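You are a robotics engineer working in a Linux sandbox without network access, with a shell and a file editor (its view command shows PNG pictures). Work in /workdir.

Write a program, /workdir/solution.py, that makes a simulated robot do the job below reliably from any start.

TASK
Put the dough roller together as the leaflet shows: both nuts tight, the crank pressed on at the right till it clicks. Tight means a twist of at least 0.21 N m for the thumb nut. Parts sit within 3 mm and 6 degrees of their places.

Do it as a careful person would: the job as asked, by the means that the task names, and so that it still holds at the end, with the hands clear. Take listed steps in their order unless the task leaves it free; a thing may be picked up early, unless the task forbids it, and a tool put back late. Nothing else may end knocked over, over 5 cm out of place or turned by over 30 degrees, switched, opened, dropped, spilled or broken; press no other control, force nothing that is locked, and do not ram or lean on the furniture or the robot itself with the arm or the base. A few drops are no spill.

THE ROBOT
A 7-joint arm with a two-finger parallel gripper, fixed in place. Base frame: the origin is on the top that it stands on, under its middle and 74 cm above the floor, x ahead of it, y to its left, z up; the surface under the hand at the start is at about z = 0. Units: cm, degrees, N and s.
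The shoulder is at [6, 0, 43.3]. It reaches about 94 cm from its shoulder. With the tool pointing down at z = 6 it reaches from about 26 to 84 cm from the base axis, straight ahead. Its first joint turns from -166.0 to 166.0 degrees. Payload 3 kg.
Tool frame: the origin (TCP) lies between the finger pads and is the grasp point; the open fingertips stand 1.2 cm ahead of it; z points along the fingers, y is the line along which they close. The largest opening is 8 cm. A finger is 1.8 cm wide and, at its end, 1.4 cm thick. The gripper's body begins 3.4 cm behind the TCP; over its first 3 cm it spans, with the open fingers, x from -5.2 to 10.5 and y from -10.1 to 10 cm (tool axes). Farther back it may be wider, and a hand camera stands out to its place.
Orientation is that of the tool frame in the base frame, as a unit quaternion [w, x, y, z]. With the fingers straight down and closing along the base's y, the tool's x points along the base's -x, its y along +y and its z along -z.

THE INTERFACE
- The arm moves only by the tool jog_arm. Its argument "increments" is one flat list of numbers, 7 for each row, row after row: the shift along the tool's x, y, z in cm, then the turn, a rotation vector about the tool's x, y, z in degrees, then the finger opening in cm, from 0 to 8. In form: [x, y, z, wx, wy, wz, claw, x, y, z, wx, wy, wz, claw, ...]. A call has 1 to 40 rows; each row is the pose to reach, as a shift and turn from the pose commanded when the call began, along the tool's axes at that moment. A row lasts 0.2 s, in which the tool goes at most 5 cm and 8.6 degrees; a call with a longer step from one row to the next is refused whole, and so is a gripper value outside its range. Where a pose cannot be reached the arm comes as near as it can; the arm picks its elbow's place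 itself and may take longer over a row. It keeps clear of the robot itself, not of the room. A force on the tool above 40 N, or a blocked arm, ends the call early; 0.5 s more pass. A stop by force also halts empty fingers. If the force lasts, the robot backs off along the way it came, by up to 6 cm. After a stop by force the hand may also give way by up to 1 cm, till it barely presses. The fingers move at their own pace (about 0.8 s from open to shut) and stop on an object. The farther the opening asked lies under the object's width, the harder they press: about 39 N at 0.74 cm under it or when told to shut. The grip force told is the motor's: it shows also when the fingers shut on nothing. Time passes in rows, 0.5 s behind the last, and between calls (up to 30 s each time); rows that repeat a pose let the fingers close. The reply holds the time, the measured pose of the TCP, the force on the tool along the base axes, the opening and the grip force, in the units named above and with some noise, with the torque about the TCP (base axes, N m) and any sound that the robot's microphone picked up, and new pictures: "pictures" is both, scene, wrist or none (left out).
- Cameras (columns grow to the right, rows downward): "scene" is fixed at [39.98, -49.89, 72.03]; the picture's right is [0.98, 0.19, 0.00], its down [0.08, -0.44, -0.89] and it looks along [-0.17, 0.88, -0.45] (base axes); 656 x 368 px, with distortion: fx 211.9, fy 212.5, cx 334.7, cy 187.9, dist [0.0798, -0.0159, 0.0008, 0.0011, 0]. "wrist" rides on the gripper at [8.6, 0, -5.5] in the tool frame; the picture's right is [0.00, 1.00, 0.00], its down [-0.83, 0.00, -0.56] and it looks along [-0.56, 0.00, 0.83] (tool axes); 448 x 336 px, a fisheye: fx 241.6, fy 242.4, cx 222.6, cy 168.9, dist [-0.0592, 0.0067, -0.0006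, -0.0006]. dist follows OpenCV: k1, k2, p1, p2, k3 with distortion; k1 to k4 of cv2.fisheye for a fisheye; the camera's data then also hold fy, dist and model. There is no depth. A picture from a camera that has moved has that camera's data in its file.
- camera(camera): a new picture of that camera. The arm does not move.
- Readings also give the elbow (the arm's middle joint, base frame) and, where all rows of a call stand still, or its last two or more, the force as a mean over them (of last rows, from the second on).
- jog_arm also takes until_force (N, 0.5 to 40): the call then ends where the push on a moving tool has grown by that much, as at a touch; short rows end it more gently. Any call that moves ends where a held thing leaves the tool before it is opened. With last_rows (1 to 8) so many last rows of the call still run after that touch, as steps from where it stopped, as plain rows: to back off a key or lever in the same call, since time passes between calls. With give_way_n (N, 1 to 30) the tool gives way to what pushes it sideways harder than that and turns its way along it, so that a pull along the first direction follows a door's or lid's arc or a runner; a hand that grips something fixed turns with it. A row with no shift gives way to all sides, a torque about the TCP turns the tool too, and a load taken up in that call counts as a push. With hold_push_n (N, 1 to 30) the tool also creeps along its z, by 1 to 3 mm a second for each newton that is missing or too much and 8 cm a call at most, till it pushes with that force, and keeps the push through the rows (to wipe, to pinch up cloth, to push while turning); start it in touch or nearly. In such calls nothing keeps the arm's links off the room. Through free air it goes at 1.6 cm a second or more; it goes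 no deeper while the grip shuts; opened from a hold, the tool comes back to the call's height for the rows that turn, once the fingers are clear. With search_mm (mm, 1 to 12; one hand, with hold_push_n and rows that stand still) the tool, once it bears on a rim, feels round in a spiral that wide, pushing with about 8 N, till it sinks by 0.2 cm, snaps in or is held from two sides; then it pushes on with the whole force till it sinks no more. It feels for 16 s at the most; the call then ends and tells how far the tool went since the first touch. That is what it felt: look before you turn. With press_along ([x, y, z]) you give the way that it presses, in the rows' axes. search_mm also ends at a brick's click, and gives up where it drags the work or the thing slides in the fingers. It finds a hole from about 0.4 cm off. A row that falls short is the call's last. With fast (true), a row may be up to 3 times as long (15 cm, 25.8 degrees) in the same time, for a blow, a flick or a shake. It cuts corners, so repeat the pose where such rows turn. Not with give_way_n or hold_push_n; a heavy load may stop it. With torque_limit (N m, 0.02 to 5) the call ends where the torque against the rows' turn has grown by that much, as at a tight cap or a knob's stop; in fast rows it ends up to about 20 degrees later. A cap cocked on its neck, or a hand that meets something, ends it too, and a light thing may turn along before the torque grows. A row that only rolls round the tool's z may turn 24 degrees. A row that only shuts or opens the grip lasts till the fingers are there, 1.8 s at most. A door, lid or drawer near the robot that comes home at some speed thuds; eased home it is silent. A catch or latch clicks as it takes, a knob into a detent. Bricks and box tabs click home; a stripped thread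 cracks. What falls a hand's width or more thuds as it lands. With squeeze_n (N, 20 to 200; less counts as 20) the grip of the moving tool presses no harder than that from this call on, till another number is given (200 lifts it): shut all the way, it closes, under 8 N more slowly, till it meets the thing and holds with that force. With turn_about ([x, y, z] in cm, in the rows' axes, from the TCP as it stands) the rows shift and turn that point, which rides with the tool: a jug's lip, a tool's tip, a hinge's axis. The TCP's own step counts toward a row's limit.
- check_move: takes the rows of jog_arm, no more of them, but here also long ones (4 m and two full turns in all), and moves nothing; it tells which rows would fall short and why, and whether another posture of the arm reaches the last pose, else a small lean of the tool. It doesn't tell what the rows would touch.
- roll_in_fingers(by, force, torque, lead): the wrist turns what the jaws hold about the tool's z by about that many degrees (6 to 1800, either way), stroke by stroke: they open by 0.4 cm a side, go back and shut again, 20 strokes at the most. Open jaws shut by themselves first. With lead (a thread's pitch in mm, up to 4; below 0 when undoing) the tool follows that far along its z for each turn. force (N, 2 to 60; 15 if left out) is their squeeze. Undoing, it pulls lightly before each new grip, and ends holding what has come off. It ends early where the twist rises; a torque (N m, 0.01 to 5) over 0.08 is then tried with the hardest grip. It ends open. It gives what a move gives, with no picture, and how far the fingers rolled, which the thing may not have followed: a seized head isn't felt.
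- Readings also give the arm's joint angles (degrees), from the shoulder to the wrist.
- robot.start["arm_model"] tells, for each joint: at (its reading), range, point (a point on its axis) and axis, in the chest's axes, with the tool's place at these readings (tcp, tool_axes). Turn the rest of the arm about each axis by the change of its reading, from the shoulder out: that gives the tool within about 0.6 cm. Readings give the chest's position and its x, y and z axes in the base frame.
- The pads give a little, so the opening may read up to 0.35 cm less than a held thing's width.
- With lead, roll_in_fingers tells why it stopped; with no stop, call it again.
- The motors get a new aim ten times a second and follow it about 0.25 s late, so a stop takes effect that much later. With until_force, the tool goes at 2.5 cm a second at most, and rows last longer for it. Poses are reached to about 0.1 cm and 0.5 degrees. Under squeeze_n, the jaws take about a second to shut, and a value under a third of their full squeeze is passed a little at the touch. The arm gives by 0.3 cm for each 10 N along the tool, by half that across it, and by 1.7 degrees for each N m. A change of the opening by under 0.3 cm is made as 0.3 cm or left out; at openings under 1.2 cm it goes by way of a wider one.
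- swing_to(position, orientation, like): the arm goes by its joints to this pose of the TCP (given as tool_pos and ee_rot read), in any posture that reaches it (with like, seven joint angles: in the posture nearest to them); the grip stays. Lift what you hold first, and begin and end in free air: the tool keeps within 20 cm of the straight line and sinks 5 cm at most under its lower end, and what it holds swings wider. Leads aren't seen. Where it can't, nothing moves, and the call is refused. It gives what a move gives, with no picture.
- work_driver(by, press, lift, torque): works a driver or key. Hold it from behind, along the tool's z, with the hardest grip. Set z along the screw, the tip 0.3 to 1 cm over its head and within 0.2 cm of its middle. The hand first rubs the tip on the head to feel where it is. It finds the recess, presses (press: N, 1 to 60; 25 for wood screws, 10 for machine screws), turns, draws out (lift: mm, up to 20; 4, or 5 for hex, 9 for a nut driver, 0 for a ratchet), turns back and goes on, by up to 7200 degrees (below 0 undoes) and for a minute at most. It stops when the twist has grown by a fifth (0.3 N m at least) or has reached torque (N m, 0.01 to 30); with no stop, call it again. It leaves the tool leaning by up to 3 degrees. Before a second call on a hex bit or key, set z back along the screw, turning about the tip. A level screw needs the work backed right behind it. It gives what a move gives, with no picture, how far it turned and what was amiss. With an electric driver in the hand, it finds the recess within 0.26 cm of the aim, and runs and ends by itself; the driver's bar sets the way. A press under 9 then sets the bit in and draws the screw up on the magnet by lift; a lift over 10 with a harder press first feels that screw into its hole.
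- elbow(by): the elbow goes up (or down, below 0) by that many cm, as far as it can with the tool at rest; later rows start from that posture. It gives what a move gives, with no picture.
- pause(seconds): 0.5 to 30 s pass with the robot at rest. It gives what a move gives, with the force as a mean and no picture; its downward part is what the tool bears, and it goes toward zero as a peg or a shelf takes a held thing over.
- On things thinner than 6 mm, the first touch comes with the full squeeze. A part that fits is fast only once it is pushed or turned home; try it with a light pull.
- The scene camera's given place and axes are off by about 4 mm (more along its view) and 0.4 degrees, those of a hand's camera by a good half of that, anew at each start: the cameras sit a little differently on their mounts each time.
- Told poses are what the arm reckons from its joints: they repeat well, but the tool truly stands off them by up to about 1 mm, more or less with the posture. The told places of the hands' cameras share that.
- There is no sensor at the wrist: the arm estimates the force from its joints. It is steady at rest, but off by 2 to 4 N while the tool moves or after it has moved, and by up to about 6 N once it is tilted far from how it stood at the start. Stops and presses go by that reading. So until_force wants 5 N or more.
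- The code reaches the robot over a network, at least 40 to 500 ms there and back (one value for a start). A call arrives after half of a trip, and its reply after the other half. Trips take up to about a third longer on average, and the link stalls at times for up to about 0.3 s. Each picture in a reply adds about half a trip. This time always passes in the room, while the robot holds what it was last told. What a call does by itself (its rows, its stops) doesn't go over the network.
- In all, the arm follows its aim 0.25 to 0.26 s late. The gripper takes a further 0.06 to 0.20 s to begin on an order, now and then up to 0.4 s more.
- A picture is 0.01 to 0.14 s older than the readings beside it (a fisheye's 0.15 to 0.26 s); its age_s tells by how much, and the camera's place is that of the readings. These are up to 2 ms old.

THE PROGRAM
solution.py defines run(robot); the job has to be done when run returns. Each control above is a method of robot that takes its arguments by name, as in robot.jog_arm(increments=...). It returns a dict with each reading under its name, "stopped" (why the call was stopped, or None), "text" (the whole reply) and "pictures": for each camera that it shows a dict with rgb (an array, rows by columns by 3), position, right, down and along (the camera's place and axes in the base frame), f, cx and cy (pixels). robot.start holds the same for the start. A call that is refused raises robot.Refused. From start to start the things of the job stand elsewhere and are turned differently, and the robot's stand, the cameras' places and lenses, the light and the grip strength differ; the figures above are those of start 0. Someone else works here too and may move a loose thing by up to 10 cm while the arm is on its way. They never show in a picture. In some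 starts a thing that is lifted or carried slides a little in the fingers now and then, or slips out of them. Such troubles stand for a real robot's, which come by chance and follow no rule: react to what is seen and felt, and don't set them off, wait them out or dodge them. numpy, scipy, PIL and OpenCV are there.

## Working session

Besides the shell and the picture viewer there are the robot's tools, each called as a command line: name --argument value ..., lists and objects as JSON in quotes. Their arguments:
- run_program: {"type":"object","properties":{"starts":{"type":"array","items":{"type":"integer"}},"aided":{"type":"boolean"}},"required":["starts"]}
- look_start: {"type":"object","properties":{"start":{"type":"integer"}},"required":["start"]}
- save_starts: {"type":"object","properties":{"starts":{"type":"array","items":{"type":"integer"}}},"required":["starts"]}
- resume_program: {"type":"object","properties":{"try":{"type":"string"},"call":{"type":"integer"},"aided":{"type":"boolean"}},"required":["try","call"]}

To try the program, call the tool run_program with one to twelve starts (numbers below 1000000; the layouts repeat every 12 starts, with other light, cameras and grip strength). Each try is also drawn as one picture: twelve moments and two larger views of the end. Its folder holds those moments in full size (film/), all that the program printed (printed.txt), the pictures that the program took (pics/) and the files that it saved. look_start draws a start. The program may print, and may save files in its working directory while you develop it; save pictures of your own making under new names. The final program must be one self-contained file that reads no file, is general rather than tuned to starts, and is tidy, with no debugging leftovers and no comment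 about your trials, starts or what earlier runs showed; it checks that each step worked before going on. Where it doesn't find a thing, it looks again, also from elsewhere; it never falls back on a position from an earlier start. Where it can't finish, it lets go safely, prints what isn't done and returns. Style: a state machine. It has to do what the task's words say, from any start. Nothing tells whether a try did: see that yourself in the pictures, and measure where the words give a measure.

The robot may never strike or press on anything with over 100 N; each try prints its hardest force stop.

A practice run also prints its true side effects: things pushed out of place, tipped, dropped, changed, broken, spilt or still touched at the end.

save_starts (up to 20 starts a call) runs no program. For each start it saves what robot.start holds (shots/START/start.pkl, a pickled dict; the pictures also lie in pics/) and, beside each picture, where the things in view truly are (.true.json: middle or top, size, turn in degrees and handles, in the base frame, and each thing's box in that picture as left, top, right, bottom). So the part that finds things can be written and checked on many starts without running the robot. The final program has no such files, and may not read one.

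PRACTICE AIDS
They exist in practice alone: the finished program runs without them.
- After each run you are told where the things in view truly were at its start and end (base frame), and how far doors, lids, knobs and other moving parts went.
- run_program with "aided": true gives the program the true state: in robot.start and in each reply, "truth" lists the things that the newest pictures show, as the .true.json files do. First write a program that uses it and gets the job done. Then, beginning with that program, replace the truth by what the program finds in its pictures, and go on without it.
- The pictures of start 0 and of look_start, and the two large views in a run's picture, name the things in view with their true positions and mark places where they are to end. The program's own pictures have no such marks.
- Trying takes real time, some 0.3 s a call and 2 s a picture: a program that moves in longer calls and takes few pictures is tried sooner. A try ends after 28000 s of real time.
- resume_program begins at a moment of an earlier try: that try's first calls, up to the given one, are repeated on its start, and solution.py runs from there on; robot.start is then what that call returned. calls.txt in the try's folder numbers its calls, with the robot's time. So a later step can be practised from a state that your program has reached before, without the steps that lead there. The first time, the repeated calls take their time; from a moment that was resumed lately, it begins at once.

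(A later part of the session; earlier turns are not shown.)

```bash
cd /workdir && cat src/40_arm.py src/20_models.py
```

```text
# ---------------------------------------------------------------- the arm

def tool_pose(reading):
    w, x, y, z = reading["ee_rot"]
    T = shift(*reading["tool_pos"])
    T[:3, :3] = Rotation.from_quat([x, y, z, w]).as_matrix()
    return T


class Kinematics:
    """The arm's joints as robot.start tells them, kept to postures with the elbow up."""

    MARGIN = 1.5

    def __init__(self, start):
        model = start["arm_model"]
        chest = frame(*start["chest axes"], start["chest position"])
        self.zero = np.array(model["at"])
        self.points, self.axes = apply(chest, model["point"]), unit(model["axis"]) @ chest[:3, :3].T
        self.tool = chest @ frame(*model["tool_axes"], model["tcp"])
        self.low, self.high = np.array(model["range"]).T + [[self.MARGIN], [-self.MARGIN]]
        self.skew = np.cross(np.eye(3), self.axes[:, None])
        self.shoulder = self.points[1]

    def forward(self, joints):
        """The tool's pose, and a point and the axis of each joint."""
        angle = np.radians(joints - self.zero)[:, None, None]
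        turns = np.eye(3) + np.sin(angle) * self.skew + (1 - np.cos(angle)) * (self.skew @ self.skew)
        R, t = np.eye(3), np.zeros(3)
        points, axes = np.empty((7, 3)), np.empty((7, 3))
        for i in range(7):
            points[i], axes[i] = R @ self.points[i] + t, R @ self.axes[i]
            R = R @ turns[i]
            t = points[i] - R @ self.points[i]
        T = shift(*t)
        T[:3, :3] = R
        return T @ self.tool, points, axes

    def track(self, goal, joints, settle=0.0, rounds=40):
        """The joints near these that reach the goal, or None. settle draws the elbow upright."""
        joints = np.array(joints, float)
        for count in range(rounds):
            T, points, axes = self.forward(joints)
            spin = Rotation.from_matrix(goal[:3, :3] @ T[:3, :3].T).as_rotvec()
            error = np.r_[goal[:3, 3] - T[:3, 3], 30 * spin]
            size = np.linalg.norm(error)
            if size < 0.05 and (count > 8 or not settle):
                return joints
            J = np.vstack([np.cross(axes, T[:3, 3] - points).T, 30 * axes.T])
            solve = J.T @ np.linalg.inv(J @ J.T + (0.05 + 0.3 * min(size, 10)) * np.eye(6))
            drift = -settle * np.radians(joints) * [0, 0, 1, 0, 0.15, 0, 0] * (count < 9)
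            change = solve @ error * min(1, 15 / (size + 1e-9)) + drift - solve @ (J @ drift)
            joints = np.clip(joints + np.degrees(change), self.low, self.high)
        return None

    def solve(self, goal):
        """All upright postures for the goal: they differ by a whole turn of the last joint, at most."""
        to_goal = goal[:3, 3] - 10 * goal[:3, 2] - self.shoulder
        far = np.clip((np.hypot(*to_goal[:2]) - 25) / 55, 0, 1)
        seed = np.array([heading(to_goal), 10 + 55 * far, 0, 150 - 95 * far, 0, 30 + 30 * far, 0])
        home = self.forward(seed)[0]
        roll = heading(home[:3, :2].T @ goal[:3, 0])
        for last in sorted((roll, roll - 360), key=lambda a: abs(a + 45)):
            if self.low[6] - 30 < last < self.high[6] + 30:
                joints = self.track(goal, np.clip(seed + last * np.eye(7)[6], self.low, self.high), 0.7)
                if joints is not None and abs(joints[2]) < 50 and abs(joints[4]) < 100:
                    return joints
        return None


class Trouble(Exception):
    """Something that the running state cannot mend by itself."""


class Arm:
    """Moves the tool along poses in the base frame and keeps the newest reading."""

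    def __init__(self, robot):
        self.robot, self.reading = robot, robot.start
        self.kinematics = Kinematics(robot.start)
        self.mount, self.sounds, self.offsets = np.eye(4), [], []
        self.agree()
        self.aim, self.claw = self.pose, OPEN

    def agree(self):
        """The told places of the tool and of its camera disagree by a steady shift; poses follow the camera's."""
        self.offsets.append(self.reading["pictures"]["wrist"]["position"] - (tool_pose(self.reading) @ CAMERA)[:3, 3])
        self.offset = np.mean(self.offsets, 0)

    @property
    def pose(self):
        return shift(*self.offset) @ tool_pose(self.reading)

    @property
    def joints(self):
        return np.array(self.reading["joint angles"], float)

    @property
    def width(self):
        return self.reading["grip_width"]

    @property
    def force(self):
        return np.array(self.reading["force"], float)

    def call(self, control, aim=None, **arguments):
        """Runs a control; aim is the pose that it commands, where that is known. Returns why it stopped."""
        try:
            self.reading = getattr(self.robot, control)(**arguments)
        except self.robot.Refused as refusal:
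            raise Trouble(f"{control} was refused: {refusal}")
        if self.reading.get("heard"):
            self.sounds.append(str(self.reading["heard"]))
            note("heard", self.sounds[-1])
        astray = aim is None or self.reading["stopped"] or np.any(np.greater(apart(aim, self.pose), (0.7, 3.0)))
        self.aim = self.pose if astray else aim
        return self.reading["stopped"]

    def follow(self, poses, claw=None, **options):
        """Runs one row for each pose."""
        self.claw = self.claw if claw is None else float(np.clip(claw, 0, OPEN))
        for first in range(0, len(poses), 40):
            part = poses[first:first + 40]
            rows = np.round([np.r_[as_step(inverse(self.aim) @ T), self.claw] for T in part], 4)
            if self.call("jog_arm", part[-1], increments=rows.ravel().tolist(), **options):
                break
        return self.reading["stopped"]

    def go(self, goal, claw=None, pace=2.0, **options):
        """A straight move at no more than pace cm a row."""
        return self.follow(line(self.aim, goal, pace), claw, **options)

    def through(self, corners, claw=None, pace=2.0, **options):
        """Straight moves from one pose to the next."""
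        legs = [(a, b) for a, b in zip([self.aim] + corners, corners) if max(apart(a, b)) > 0.02]
        poses = [T for a, b in legs for T in line(a, b, pace)]
        return self.follow(poses, claw, **options) if poses else None

    def swing(self, joints, splits=2):
        """Goes by the joints to a posture, in halves where the whole way is refused."""
        goal = self.kinematics.forward(joints)[0]
        x, y, z, w = Rotation.from_matrix(goal[:3, :3]).as_quat()
        try:
            return self.call("swing_to", goal, position=(goal[:3, 3] - self.offset).tolist(),
                             orientation=[w, x, y, z], like=joints.tolist())
        except Trouble:
            if not splits:
                raise
            note("split swing", self.joints, joints)
            return self.swing((self.joints + joints) / 2, splits - 1) or self.swing(joints, splits - 1)

    def feel(self, way, push, width):
        """Pushes along a way, feels round for the hole where it meets a rim, and goes on till it sinks no more."""
        return self.call("jog_arm", increments=([0.0] * 6 + [self.claw]) * 10, hold_push_n=push, search_mm=width,
                         press_along=(way @ self.aim[:3, :3]).tolist())

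    def wiggle(self, push):
        """Pushes down while it circles and swivels a little, to free what has caught on a ledge."""
        about = shift(*self.aim[:3, 3])
        poses = [about @ shift(0.18 * np.sin(3 * a), 0.18 * np.sin(4 * a)) @ turn(Z, np.sin(2 * a)) @ inverse(about)
                 @ self.aim for a in np.linspace(0, 2 * np.pi, 33)]
        return self.bear(poses, push)

    def bear(self, poses, push):
        """Runs one row for each pose while it keeps pushing down."""
        stopped = self.follow(poses, hold_push_n=push, press_along=(-Z @ self.aim[:3, :3]).tolist())
        self.aim = self.pose
        return stopped

    def grip(self, claw):
        self.follow([self.aim] * 2, claw)

    def roll(self, degrees, torque):
        """Screws what is between the fingers on or off. They end open, unless it has come off."""
        stopped = self.call("roll_in_fingers", by=degrees, lead=np.sign(degrees) * THREAD_PITCH_MM, torque=torque)
        self.claw = self.width
        return stopped

    def twist(self, degrees):
        """Turns the tool about its z and tells the torque against that turn."""
        self.go(self.aim @ turn(Z, degrees))
        return -np.sign(degrees) * np.dot(self.reading["torque"], self.aim[:3, 2])

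    def look(self):
        self.follow([self.aim], pictures="wrist")
        self.agree()
        return View(self.reading["pictures"]["wrist"], self.width, self.mount)


def line(start, goal, pace):
    step = as_step(inverse(start) @ goal)
    count = int(max(np.linalg.norm(step[:3]) / pace, np.linalg.norm(step[3:]) / min(7.0, 6 * pace))) + 1
    return [start @ from_step(step * k / count) for k in range(1, count + 1)]


# ---------------------------------------------------------------- the hand and the kit

WOOD, BLUE, RED, DARK, WHITE, STEEL, BROWN = range(7)
PALETTE = np.array([(190, 170, 122), (55, 85, 150), (200, 65, 60), (55, 55, 55),
                    (225, 225, 220), (170, 170, 170), (135, 85, 58)], float)
SHINY = np.isin(np.arange(len(PALETTE)), (WHITE, STEEL))
OPPONENT = np.array([(1 / 3, 1 / 3, 1 / 3), (-0.6, -0.6, 1.2), (1.0, -1.0, 0.0)], np.float32)
TONE = np.log(PALETTE + 30) @ OPPONENT.T

OPEN = 8.0
PAD_HALF, PAD_TIP = 0.9, 1.2
DOWN = frame(-X, Y, -Z)
CAMERA = frame(Y, (-0.827, 0, -0.562), (-0.562, 0, 0.827), (8.6, 0, -5.5))


@functools.lru_cache(64)
def hand_shape(opening, camera=False):
    """Fingers, body and camera in the tool frame."""
    solids = [Solid(WHITE, 2.1, 10.1, (-6.0, -3.6)), Solid(WHITE, 2.7, 10.4, (-15.0, -6.0)),
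              Solid(DARK, (-5.3, -2.4), 1.8, (-8.4, -4.6)), rod(WHITE, 2, 4.6, (-17.0, -10.3))]
    if camera:
        solids += [Solid(DARK, (7.0, 10.9), 1.5, (-8.5, -4.9)), Solid(DARK, (2.5, 7.2), 0.8, (-10.2, -6.9))]
    for side in (-1, 1):
        for colour, width, inner, outer, span in ((DARK, PAD_HALF, 0.0, 1.45, (-0.8, PAD_TIP)),
                                                  (WHITE, 1.0, 0.9, 2.1, (-2.0, -0.8)),
                                                  (WHITE, 1.05, 1.2, 2.7, (-3.6, -1.8))):
            solids.append(Solid(colour, width, (side * (opening / 2 + inner), side * (opening / 2 + outer)), span))
    return Shape(solids, edges=False)


STAND_SHAPE = Shape([Solid(DARK, (-5.0, 14.6), (-13.5, 21.8), (6.2, 10.2)), rod(WHITE, 2, 8.0, (10.0, 36.0), (6.0, 0.0))],
                    pitch=0.8)

POST_X, POST_Y, POST_TOP, SHORT_POST_TOP, PLATE_TOP, SOCKET_Y = 8.1, 1.9, 13.0, 10.0, 1.4, 4.7
BLOCK_HEIGHT, TOP_HEIGHT, BAR_HEIGHT, AXLE_HEIGHT = 3.7, 1.6, 0.8, 3.0
SHAFT_END = 11.1
THREAD_LENGTH, THREAD_PITCH_MM, TIGHT = 0.75, 1.25, 0.21


def base_shape():
    solids = [Solid(STEEL, 9.43, 7.43, (PLATE_TOP - 0.1, PLATE_TOP))]  # its sides only mirror the table
    rim = (PLATE_TOP, PLATE_TOP + 1.0)
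    for a in (-1, 1):
        solids += [rod(STEEL, 2, 0.39, (PLATE_TOP, SHORT_POST_TOP), (a * POST_X, -POST_Y), rims=(1,)),
                   rod(STEEL, 2, 0.39, (PLATE_TOP, 12.85), (a * POST_X, POST_Y), rims=(1,))]
        y = a * SOCKET_Y
        for b in (-1, 1):
            solids += [Solid(DARK, 3.47, (y + b * 1.61, y + b * 1.97), rim),
                       Solid(DARK, (b * 3.11, b * 3.47), (y - 1.97, y + 1.97), rim)]
    return Shape(solids, pitch=0.4)


def leaflet_shape():
    return Shape([Solid(WHITE, 21.0, (0.0, 32.0), (-0.3, 0.0))], pitch=0.8)


def post_holes(height):
    return [rod(DARK, 2, 0.48, (0, height), (0, a * POST_Y)) for a in (-1, 1)]


def roller_shape(colour, right_end):
    return Shape([rod(colour, 0, 1.75, 6.63), rod(STEEL, 0, 0.59, (-8.92, right_end - 0.18)),
                  rod(STEEL, 0, 0.42, (-9.1, right_end)), rod(STEEL, 0, 0.85, 7.05, rims=())],
                 [rod(STEEL, 0, 1.0, 6.63)])


BASE_SHAPE = base_shape()
BLOCK_SHAPE = Shape([Solid(BLUE, 0.9, 0.72, (0, 2.4))]
                    + [Solid(BLUE, 0.9, (a * 0.67, a * 2.9), (0, BLOCK_HEIGHT)) for a in (-1, 1)],
                    post_holes(BLOCK_HEIGHT), 0.2)
TOP_SHAPE = Shape([Solid(DARK, 0.9, 2.9, (0, TOP_HEIGHT))], post_holes(TOP_HEIGHT), 0.2)
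BAR_SHAPE = Shape([Solid(STEEL, 9.5, 1.1, (0, BAR_HEIGHT))],
                  [rod(DARK, 2, 0.49, (0, BAR_HEIGHT), (a * POST_X, 0)) for a in (-1, 1)])
NUT_SHAPE = Shape([rod(RED, 2, 1.46, (0.55, 1.6)), rod(RED, 2, 0.8, (0, 0.55), rims=())],
                  [rod(DARK, 2, 0.42, (0, 1.6))], 0.15)
SHELF_SHAPE = Shape([Solid(WHITE, 3.0, 1.45, (0, 4.1)), Solid(WHITE, 6.38, 2.48, (4.1, 4.62))]
                    + [Solid(WHITE, (a * 5.84, a * 6.38), 2.48, (4.1, 6.08)) for a in (-1, 1)], pitch=0.3)
PLAIN_SHAPE = roller_shape(WHITE, 9.1)
DRIVE_SHAPE = roller_shape(STEEL, SHAFT_END)
CRANK_SHAPE = Shape([rod(STEEL, 0, 1.08, (0, 1.95)), Solid(STEEL, (0, 0.7), (0.8, 5.5), 0.67),
                     rod(STEEL, 0, 1.1, (0, 0.7), (5.5, 0)), rod(BROWN, 0, 1.07, (0.7, 4.92), (5.5, 0))],
                    [rod(DARK, 0, 0.78, (0, 1.4), rims=(-1,))], 0.2)
REST_SHAPE = Shape([Solid(BROWN, 6.0, 7.0, (0, 0.6))]
                   + [Solid(BROWN, (x - 0.5, x + 0.5), (y - 0.3, y + 0.3), (0.6, 1.6))
                      for x in (-5, 5) for y in (-6.3, -1.7, 1.7, 6.3)], pitch=0.5)

HALF_TURN = turn(Z, 180)
ON_FACE, ON_END, UPSIDE_DOWN = turn(Y, 90), turn(X, 90), turn(X, 180)


class Kind:
    """A kind of thing.

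    pinches are the places to take it, as (point, closing axis, width, cost). twins are the turns that leave
    it fit for its place, rests the ways it can lie on the table, the usual one first. postures are the rests
    with all that look the same. spin is the axis about which it is round."""

    def __init__(self, name, shape, pinches=(), twins=(HALF_TURN,), rests=(), pitch=0.4, spin=None):
        self.name, self.shape, self.pinches, self.spin = name, shape, pinches, spin
        self.twins, self.telltale, self.doubt = [np.eye(4), *twins], None, 0.3
        self.skin = shape.skin(pitch)[0]
        self.rests = [self.grounded(T) for T in (np.eye(4), *rests)]
        self.balance = self.skin.mean(0)
        mirrors = [T for T in self.twins if np.allclose(apply(T, shape.centre), shape.centre, atol=0.05)]
        postures = {tuple(np.round((rest @ T)[2, :3], 2) + 0): rest @ T for rest in self.rests for T in mirrors}
        self.postures = [shift(*apply(T, shape.centre) * (-1, -1, 0)) @ T for T in postures.values()]

    def grounded(self, pose):
        return shift(z=-apply(pose, self.skin)[:, 2].min()) @ pose

    def levelled(self, pose):
        """Of the poses that look the same because the thing is round, the one with its y axis level."""
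        turns = [np.eye(4)] if self.spin is None else around(self.spin, 1)
        return min((pose @ T for T in turns), key=lambda T: abs(T[2, 1]) - 0.1 * T[2, 2])

    def askew(self, pose):
        """By how many degrees the thing lies tipped over in this pose."""
        return min(angle_between(pose[2, :3], twin[2, :3]) for twin in self.twins)


def around(axis, pitch, whole=360):
    return [turn(axis, angle) for angle in range(0, whole, pitch)]


BASE = Kind("base", BASE_SHAPE)
BLOCK = Kind("bearing block", BLOCK_SHAPE,
             [((0, 0, 2.7), Y, 5.8, 0.0), ((0, 0, 1.85), Y, 5.8, 0.4), ((0, 0, 1.5), X, 1.8, 0.8)]
             + [((0, y, 2.7), X, 1.8, 0.5) for y in (-1.9, 1.9)] + [((0, y, 1.85), Z, 3.7, 0.5) for y in (-1.9, 1.9)],
             rests=(ON_FACE, ON_END, UPSIDE_DOWN))
TOP = Kind("top block", TOP_SHAPE,
           [((0, 0, 0.8), Y, 5.8, 0.0), ((0, 0, 0.8), X, 1.8, 0.3), ((0, 0, 0.8), Z, 1.6, 0.3)]
           + [((0, y, 0.8), X, 1.8, 0.6) for y in (-1.9, 1.9)],
           (HALF_TURN, shift(z=TOP_HEIGHT) @ UPSIDE_DOWN), (ON_FACE, ON_END))
BAR = Kind("tie bar", BAR_SHAPE,
           [((x, 0, 0.5), Y, 2.2, 0.2 * abs(x)) for x in (0, -2, 2, -4, 4, -5.5, 5.5, -7, 7)]
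           + [((0, 0, 0.4), Z, 0.8, 0.3)],
           rests=(ON_END,))
NUT = Kind("thumb nut", NUT_SHAPE, [((0, 0, 1.1), T[:3, 0], 2.92, 0.0) for T in around(Z, 30, 180)],
           around(Z, 30)[1:], (UPSIDE_DOWN, ON_FACE), 0.3, Z)
SHELF = Kind("dough shelf", SHELF_SHAPE,
             [((x, 0, 5.2), Y, 4.96, 0.15 * abs(x)) for x in (0, -2.5, 2.5)] + [((0, 0, 2.8), Y, 2.9, 0.6)]
             + [((x, 0, 6.05), X, 0.54, 0.3) for x in (-6.11, 6.11)]
             + [((0, 0, 2.8), X, 6.0, 0.6), ((0, 0, 2.3), Z, 4.62, 0.6)],
             rests=(turn(X, 76), UPSIDE_DOWN))
ROLLER_PINCHES = [((x, 0, 0.3), Y, 3.5, abs(x)) for x in (0, -1.2, 1.2, -2.4, 2.4)]
ROLLS = [turn(X, angle) for angle in (-10, 10)]
PLAIN = Kind("plain roller", PLAIN_SHAPE, ROLLER_PINCHES, [HALF_TURN, *ROLLS, *(HALF_TURN @ ROLLS)], spin=X)
DRIVE = Kind("drive roller", DRIVE_SHAPE, ROLLER_PINCHES, ROLLS, spin=X)
CRANK = Kind("crank", CRANK_SHAPE,
             [((1.8, 0, 0), Y, 2.16, 0.0), ((2.0, 0, 0), Y, 2.16, 0.3), ((2.8, 5.5, 0), Y, 2.14, 3.0)],
             around(X, 15)[1:], (UPSIDE_DOWN, turn(Y, -90)), pitch=0.3)
REST = Kind("roller rest", REST_SHAPE, pitch=0.8)
LEAFLET = Kind("leaflet", leaflet_shape(), twins=(), pitch=1.0)
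STAND = Kind("stand", STAND_SHAPE, pitch=0.8)
BASE.rests, LEAFLET.rests = [np.eye(4)], [turn(X, 54)]
LEAFLET.skin = Solid(WHITE, 22.5, (0.6, 32.0), (-0.3, 0.8)).skin(1.0)[0]  # it is only roughly located
BASE.telltale = Shape([rod(STEEL, 2, 0.39, (10.4, 12.85), (x, POST_Y), rims=(1,)) for x in (-POST_X, POST_X)])
DRIVE.telltale = Shape([rod(STEEL, 0, 0.59, (9.5, SHAFT_END - 0.18), rims=(1,))])
BASE.doubt, REST.doubt = 0.45, 0.2
ROLLER_ON_REST = shift(z=2.33)
PLAIN.rests.insert(0, ROLLER_ON_REST)
DRIVE.rests.insert(0, ROLLER_ON_REST)

KIT = {BASE: 1, LEAFLET: 1, BLOCK: 4, NUT: 2, TOP: 2, SHELF: 2, PLAIN: 1, DRIVE: 1, BAR: 1, CRANK: 1, REST: 1}


class Step:
    """A part's place in the frame of the base, the way out of it, and how long that way is guided.

    falls is how far the part safely slides home by itself, and slack how high over its place it may seem."""

    def __init__(self, name, kind, place, guided, falls=0.0, slack=0.3, way=Z):
        self.name, self.kind, self.place, self.way = name, kind, shift(*place), way
        self.guided, self.falls, self.slack = guided, falls, slack
        self.part, self.done = None, False


def leaflet_steps():
    def pair(name, kind, z, y=0.0):
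        return [Step(f"{side} {name}", kind, (x, y, z), POST_TOP - z, np.clip(SHORT_POST_TOP - 0.4 - z, 0, 5.5))
                for side, x in (("right", POST_X), ("left", -POST_X))]

    upper = PLATE_TOP + BLOCK_HEIGHT
    top = upper + BLOCK_HEIGHT
    bar = top + TOP_HEIGHT
    return [*pair("lower bearing block", BLOCK, PLATE_TOP),
            Step("plain roller", PLAIN, (0, 0, PLATE_TOP + AXLE_HEIGHT), 1.6, 1.3),
            Step("rear shelf", SHELF, (0, SOCKET_Y, PLATE_TOP), 1.0, 0.8),
            Step("front shelf", SHELF, (0, -SOCKET_Y, PLATE_TOP), 1.0, 0.8),
            *pair("upper bearing block", BLOCK, upper),
            Step("drive roller", DRIVE, (0, 0, upper + AXLE_HEIGHT), 1.6, 1.3),
            *pair("top block", TOP, top),
            Step("tie bar", BAR, (0, POST_Y, bar), POST_TOP - bar, slack=0.13),
            *pair("thumb nut", NUT, bar + BAR_HEIGHT + THREAD_LENGTH, POST_Y),
            Step("crank", CRANK, (SHAFT_END - 1.4, 0, upper + AXLE_HEIGHT), 1.4, way=X)]


class Thing:
    def __init__(self, kind, pose):
        self.kind, self.pose, self.seated = kind, pose, False
        self.failed_grips, self.examined = [], False

    @property
    def body(self):
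        return self.kind.shape, self.pose

    @property
    def middle(self):
        return apply(self.pose, self.kind.shape.centre)


def machine(things, base):
    """The base with the parts on it as one kind of thing."""
    solids = []
    for thing in things:
        for solid in thing.kind.shape.solids:
            solids.append(copy.copy(solid))
            solids[-1].centre = apply(inverse(base) @ thing.pose, solid.centre)
    whole = Kind("machine", Shape(solids, pitch=0.4))
    whole.rests, whole.telltale = BASE.rests, BASE.telltale
    return whole
```

```bash
cd /workdir && cat lg.sh lg2.sh res.sh build.sh; cat dev/aid.py; cat tmp/sub.py; sh lg2.sh 039_start38 "top block" 60 170
```

```text
# lg.sh RUN: short log
grep -v "^    look\|^    moved\|^    width" /workdir/runs/$1/log.txt | awk '/^    locate/{ if (++n>1) next} !/^    locate/{n=0} {print}' | sed 's/stopped in row [0-9]*: //; s/  */ /g' | cut -c1-${2:-125}
# lg2.sh RUN FROM_PATTERN N: log without routine lines
sh /workdir/lg.sh $1 ${4:-140} | grep -v "^ locate\|^ base\|^ held\|^ verify\|^ insert\|^ telltale\|^ tumbled\|^ nut\|^ rolled" | awk -v p="$2" '$0~p{f=1} f' | head -${3:-30}
# res.sh RUN SNAP NSTEPS [extra files]: build for a resume, print the call number
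cd /workdir; echo "SNAP=('$1','$2'); NSTEPS=$3" > tmp/r.py; r=$1; n=$2; shift; shift; shift
sh build.sh dev/aid.py tmp/r.py dev/stop.py "$@"
f=$(ls runs/$r/s_*_$n-*.pkl); t=$(basename $f | cut -d_ -f2); echo $f; grep -m2 -E "(^| |=)$t" runs/$r/calls.txt | cut -c1-100
cd /workdir; cat src/[1-6]*.py "$@" > solution.py; python -c "import ast;ast.parse(open('solution.py').read())"


# ---- dev only
import pickle
np.set_printoptions(precision=2, suppress=True, linewidth=200)
import builtins
LOG = open('log.txt', 'a', buffering=1)
def print(*a):
    builtins.print(*a, file=LOG)
    if not str(a[0]).startswith(' ') and len(a) < 4: builtins.print(*a)
def note(*a): print('   ', *a)
def log(what, name, fit, match=None): print('   ', what, name, 'sup %.2f seen %.0f' % (fit.support, fit.seen), fit.step, '' if match is None else 'match %.2f' % match)
def log_plan(st, p):
    t = p.thing
    print(st.name, 'fin' if p.lands is None else 'STG askew %.0f>%.0f to %s'%(t.kind.askew(t.pose),t.kind.askew(p.lands),p.lands[:2,3].round()) if p.leave else 'DRAG %s'%(p.lands-t.pose)[:2,3], 'r%.0f' % np.hypot(*t.middle[:2]), 'w', p.grip.width, p.grip.pose[:3, 3], 'lean %.0f cam%+d' % (lean(t.pose @ p.grip.pose), np.sign((t.pose @ p.grip.pose)[2, 0].round(2))), 'short', p.leave and p.leave.short, 'cost %.1f %.1f %.1f' % (p.grip.cost, p.take.cost, p.leave.cost if p.leave else 0))
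_look = Arm.look
def look(self):
    v = _look(self); self.count = getattr(self, 'count', 0) + 1
    job = JOB[0]
    pickle.dump(dict(pic=self.reading['pictures']['wrist'], tool=v.tool, opening=self.width, mount=self.mount, hue=job.hue, things=[(t.kind.name, self.pose @ job.in_hand if t is job.held else t.pose, t.seated, t is job.held) for t in job.things], truth=self.reading.get('truth')), open('v%03d.pkl' % self.count, 'wb'))
    print('    look', self.count, 't=%.0f' % self.reading['time'])
    return v
Arm.look = look
JOB = []
CALLS = open('moves.txt', 'a', buffering=1)
_call = Arm.call
def call(self, control, aim=None, **a):
    r = _call(self, control, aim, **a); g = self.reading; self.n = getattr(self, 'n', 0) + 1
    builtins.print(self.n, 't=%.1f' % g['time'], control, {k: v for k, v in a.items() if k not in ('increments', 'position', 'orientation', 'like')}, np.array(g['tool_pos']), 'F', np.array(g['force']), 'T', np.array(g['torque']), 'w', g['grip_width'], g['finger_force'], g.get('heard') or '', g['stopped'] or '', file=CALLS)
    return r
Arm.call = call
KINDS = {k.name: k for k in (BASE, BLOCK, PLAIN, DRIVE, SHELF, TOP, BAR, NUT, CRANK, REST, LEAFLET, STAND)}
class P(pickle.Pickler):
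    def persistent_id(self, o):
        if isinstance(o, Kind): return o.name
        if o is ROBOT[0]: return 'robot'
        if isinstance(o, type) and o.__name__ in globals() and globals()[o.__name__] is o and o.__module__.startswith('<'): return 'class ' + o.__name__
class U(pickle.Unpickler):
    def persistent_load(self, n): return ROBOT[0] if n == 'robot' else globals()[n[6:]] if n.startswith('class ') else KINDS[n]
ROBOT = []
RESUME = SNAP = None
def PATCH(job): pass
def run(robot):
    import glob, os
    ROBOT.append(robot)
    if robot.start['time'] > 0:
        start = os.getcwd().split('_')[-1]
        f = sorted(glob.glob('/workdir/runs/%s/s_*_%s*.pkl' % SNAP))[0]
        print('resuming', f)
        job = U(open(f, 'rb')).load(); job.arm.reading = robot.start; PATCH(job); state = getattr(job, RESUME or f.split('_', 3)[-1][:-4].split('-')[1])
    else:
        job = Job(robot); state = job.find_base
    JOB.append(job)
    n = 0
    while state:
        n += 1
        P(open('s_%.1f_%03d-%s.pkl' % (job.arm.reading['time'], n, state.__name__), 'wb')).dump(job)
        state = job.advance(state) if hasattr(job, 'advance') else state()
def sub(f,a,b,n=1):
    f={'g':'src/10_geometry.py','m':'src/20_models.py','f':'src/30_fit.py','d':'src/35_find.py','a':'src/40_arm.py','p':'src/50_plan.py','j':'src/60_job.py'}.get(f,f)
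    s=open(f).read(); assert s.count(a)>=1,(f,a); assert n==0 or s.count(a)==1,('many',f,a); open(f,'w').write(s.replace(a,b))
 found top block 2.36 [ 55.65 -48.27 0.8 ] yaw -60 [ 0. -0. 1.]
 found top block 2.25 [ 58.85 -40.96 0.8 ] yaw 104 [-0. 0. 1.]
 found dough shelf 2.18 [ 37.81 -55.45 3.04] yaw -59 [-0. 0. 1.]
 found dough shelf 1.90 [ 18.44 -41.39 3.04] yaw 131 [0. 0. 1.]
 found plain roller 2.22 [ 24.23 -10.85 2.33] yaw 120 [ 0. -0. 1.]
 found drive roller 1.58 [31.8 -7.45 2.33] yaw -60 [-0. -0. 1.]
 found tie bar 2.39 [ 70.85 -49.61 0.4 ] yaw 130 [ 0. -0. 1.]
 found crank 1.52 [ 45.8 -66.09 1.09] yaw -44 [-0. 0. 1.]
 found roller rest 1.10 [27.77 -8.87 0.8 ] yaw -59 [-0. -0. 1.]
 mount [ 0.11 0.28 -0.26 -0.12 -0.04 -0.05]
 found drive roller 1.70 [32.06 -7.48 2.33] yaw -60 [-0. -0. 1.]
right lower bearing block fin r39 w 1.8 [ 0. -1.9 2.7] lean 47 cam+1 short 0.0 cost 1.3 0.2 0.1
left lower bearing block fin r29 w 5.8 [0.58 0. 3.32] lean 43 cam+1 short 0.0 cost 1.7 0.0 0.1
plain roller fin r27 w 3.5 [0. 0. 0.3] lean 12 cam+1 short 0.0 cost 0.2 2.8 0.6
rear shelf fin r68 w 0.54 [-6.11 0. 6.05] lean 0 cam+0 short 0.0 cost 0.3 0.5 0.5
front shelf fin r46 w 0.54 [-6.11 0. 6.05] lean 0 cam+0 short 0.0 cost 0.3 0.5 0.0
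right upper bearing block fin r80 w 5.8 [0. 0. 2.7] lean 0 cam+0 short 1.97 cost 0.0 0.0 2.1
 felt [-0.08 0.23 1.61] [ 0.1 -0.9 0.9] the force on the tool passed its limit at 40 N (the readings are from after the stop); the commanded pose is now the measured one
left upper bearing block fin r72 w 5.8 [0. 0. 2.7] lean 0 cam+0 short 1.97 cost 0.0 0.0 2.1
drive roller fin r33 w 3.5 [0. 0. 0.3] lean 22 cam+1 short 0.0 cost 0.4 0.8 0.6
right top block fin r74 w 5.8 [ 0. -0. 1.45] lean 0 cam+0 short 0.0 cost 0.3 0.0 0.4
left top block fin r72 w 5.8 [0. 0. 1.74] lean 32 cam+1 short 0.0 cost 1.0 0.3 0.4
tie bar DRAG [-5.2 3. ] r87 w 0.0 [0.3 0.08 1.96] lean 15 cam+0 short None cost 0.0 0.7 0.0
tie bar DRAG [-1.5 2.6] r81 w 0.0 [ 0. -0. 2.] lean 0 cam+0 short None cost 0.0 0.0 0.0
tie bar DRAG [-2.6 1.5] r78 w 0.0 [ 0. -0. 2.] lean 0 cam+0 short None cost 0.0 0.0 0.0
tie bar DRAG [-1.5 2.6] r75 w 0.0 [ 0. -0. 2.] lean 0 cam+0 short None cost 0.0 0.0 0.0
tie bar DRAG [ 1.5 -2.6] r73 w 0.0 [ 0. -0. 2.] lean 0 cam+0 short None cost 0.0 0.0 0.0
tie bar DRAG [-1.5 2.6] r76 w 0.0 [ 0. -0. 2.] lean 0 cam+0 short None cost 0.0 0.0 0.0
tie bar DRAG [ 1.5 -2.6] r73 w 0.0 [ 0. -0. 2.] lean 0 cam+0 short None cost 0.0 0.0 0.0
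tie bar DRAG [-1.5 2.6] r75 w 0.0 [ 0. -0. 2.] lean 0 cam+0 short None cost 0.0 0.0 0.0
tie bar DRAG [ 1.5 -2.6] r73 w 0.0 [ 0. -0. 2.] lean 0 cam+0 short None cost 0.0 0.0 0.0
Not done: tie bar, right thumb nut, left thumb nut, crank
```

```bash
cd /workdir && cat dev/snap.py tmp/p2.py; ls runs/039_start38/s_* | tail -20; grep -n "found base\|found leaflet" runs/039_start38/log.txt; tail -30 runs/039_start38/log.txt | cut -c1-150
```

```text
import glob,sys,time,json,os
src=''.join(open(f).read() for f in sorted(glob.glob('src/[1-6]*.py')))
exec(compile(src,'<sol>','exec'))
exec(open('dev/draw.py').read())
np.set_printoptions(precision=2,suppress=True,linewidth=170)
def note(*a): print('   ', *a)
def log(what, name, fit, match=None): print('   ', what, name, 'sup %.2f seen %.0f' % (fit.support, fit.seen), fit.step, '' if match is None else 'match %.2f' % match)
def log_plan(st, p):
    t = p.thing
    print(st.name, 'fin' if p.lands is None else 'STG askew %.0f>%.0f to %s'%(t.kind.askew(t.pose),t.kind.askew(p.lands),p.lands[:2,3].round()) if p.leave else 'DRAG %s'%(p.lands-t.pose)[:2,3], 'r%.0f' % np.hypot(*t.middle[:2]), 'w', p.grip.width, p.grip.pose[:3, 3], 'lean %.0f cam%+d' % (lean(t.pose @ p.grip.pose), np.sign((t.pose @ p.grip.pose)[2, 0].round(2))), 'short', p.leave and p.leave.short,'out',p.take.out, 'cost %.1f %.1f %.1f' % (p.grip.cost, p.take.cost, p.leave.cost if p.leave else 0))
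class U(pickle.Unpickler):
    def persistent_load(self, n): return None if n == 'robot' else globals()[n[6:]] if n.startswith('class ') else KINDS[n]
def snap(run,n):
    job=U(open(glob.glob(f'runs/{run}/s_*_{n:03d}-*.pkl')[0],'rb')).load()
    if not hasattr(job.arm,'offset'): job.arm.offset=np.zeros(3)
    return job
exec(open('dev/snap.py').read())
job=snap(sys.argv[1],int(sys.argv[2])); job.step=next(s for s in job.steps if not s.done); print(job.step.name)
t=min((t for t in job.things if t.kind is job.step.kind and not t.seated),key=lambda t:np.linalg.norm(t.middle-job.base.middle))
t.pose=t.kind.levelled(t.pose)
print(inverse(job.base.pose)@t.pose); P=job.planner(t)
gs=P.grips(t.pose); print(len(gs))
import collections; C=collections.Counter()
itself=Room([t])
for g in gs:
    tool=t.pose@g.pose; shut=hand_shape(g.width+.3,True)
    r='self' if height_of(shut,tool)<.1 or itself.gap(shut,[tool],.1)<.1 else 'room' if P.room.gap(hand_shape(g.width+1,True),[tool],.35)<.35 else 'ik' if job.kinematics.solve(tool) is None else 'ok' if P.on_table(t.pose,g) else 'way'
    C[g.width,r]+=1
print(C); print([round(P.clears(t.pose,steps(0,7,1.2)[:,None]*Z),2)], P.room.gaps(t.kind.shape,[raised(t.pose,h) for h in steps(0,7,1.2)],2))
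p=job.plan_for([t]); p and log_plan(job.step,p)
runs/039_start38/s_588.9_108-choose.pkl
runs/039_start38/s_588.9_109-approach.pkl
runs/039_start38/s_595.1_110-drag.pkl
runs/039_start38/s_609.3_111-choose.pkl
runs/039_start38/s_609.3_112-approach.pkl
runs/039_start38/s_615.8_113-drag.pkl
runs/039_start38/s_629.8_114-choose.pkl
runs/039_start38/s_629.8_115-approach.pkl
runs/039_start38/s_635.9_116-drag.pkl
runs/039_start38/s_649.7_117-choose.pkl
runs/039_start38/s_649.7_118-approach.pkl
runs/039_start38/s_65.1_003-choose.pkl
runs/039_start38/s_65.1_004-approach.pkl
runs/039_start38/s_656.0_119-drag.pkl
runs/039_start38/s_670.2_120-choose.pkl
runs/039_start38/s_670.2_121-give_up.pkl
runs/039_start38/s_81.5_005-grasp.pkl
runs/039_start38/s_89.7_006-carry.pkl
runs/039_start38/s_94.7_007-align.pkl
runs/039_start38/s_96.5_008-insert.pkl
3:    found base 2.14 [ 40.86 -34.21   7.07] yaw 115 [0. 0. 1.]
9:    found base 1.95 [ 40.87 -34.39   7.07] yaw -65 [-0. -0.  1.]
10:    found leaflet 1.48 [ 65.91 -25.02  12.86] yaw -47 [-0.    0.81  0.59]
    look 58 t=554
    locate tie bar sup 0.48 seen 186 [ 0.01 -0.02  0.    0.    0.    0.  ] match 0.50
    look 59 t=568
    locate tie bar sup 0.48 seen 190 [ 0.14 -0.08  0.    0.   -0.    0.03] match 0.50
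tie bar DRAG [ 1.5 -2.6] r73 w 0.0 [ 0. -0.  2.] lean 0 cam+0 short None cost 0.0 0.0 0.0
    look 60 t=575
    locate tie bar sup 0.48 seen 186 [ 0.01 -0.    0.    0.    0.   -0.01] match 0.49
    look 61 t=589
    locate tie bar sup 0.47 seen 188 [ 0.    0.08  0.    0.    0.   -0.05] match 0.50
tie bar DRAG [-1.5  2.6] r76 w 0.0 [ 0. -0.  2.] lean 0 cam+0 short None cost 0.0 0.0 0.0
    look 62 t=595
    locate tie bar sup 0.48 seen 186 [-0.03 -0.    0.    0.    0.    0.02] match 0.50
    look 63 t=609
    locate tie bar sup 0.47 seen 190 [ 0.18 -0.13  0.    0.   -0.    0.04] match 0.49
tie bar DRAG [ 1.5 -2.6] r73 w 0.0 [ 0. -0.  2.] lean 0 cam+0 short None cost 0.0 0.0 0.0
    look 64 t=616
    locate tie bar sup 0.48 seen 186 [-0.02 -0.    0.    0.    0.    0.  ] match 0.49
    look 65 t=630
    locate tie bar sup 0.48 seen 188 [-0.12  0.22  0.    0.    0.    0.05] match 0.50
tie bar DRAG [-1.5  2.6] r75 w 0.0 [ 0. -0.  2.] lean 0 cam+0 short None cost 0.0 0.0 0.0
    look 66 t=636
    locate tie bar sup 0.48 seen 186 [-0.01 -0.01  0.    0.    0.   -0.  ] match 0.50
    look 67 t=650
    locate tie bar sup 0.48 seen 191 [ 0.07 -0.11  0.    0.   -0.    0.03] match 0.49
tie bar DRAG [ 1.5 -2.6] r73 w 0.0 [ 0. -0.  2.] lean 0 cam+0 short None cost 0.0 0.0 0.0
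    look 68 t=656
    locate tie bar sup 0.48 seen 186 [-0.01 -0.02  0.    0.    0.   -0.01] match 0.50
    look 69 t=670
    locate tie bar sup 0.48 seen 189 [-0.04  0.15  0.    0.    0.   -0.05] match 0.50
Not done: tie bar, right thumb nut, left thumb nut, crank
```

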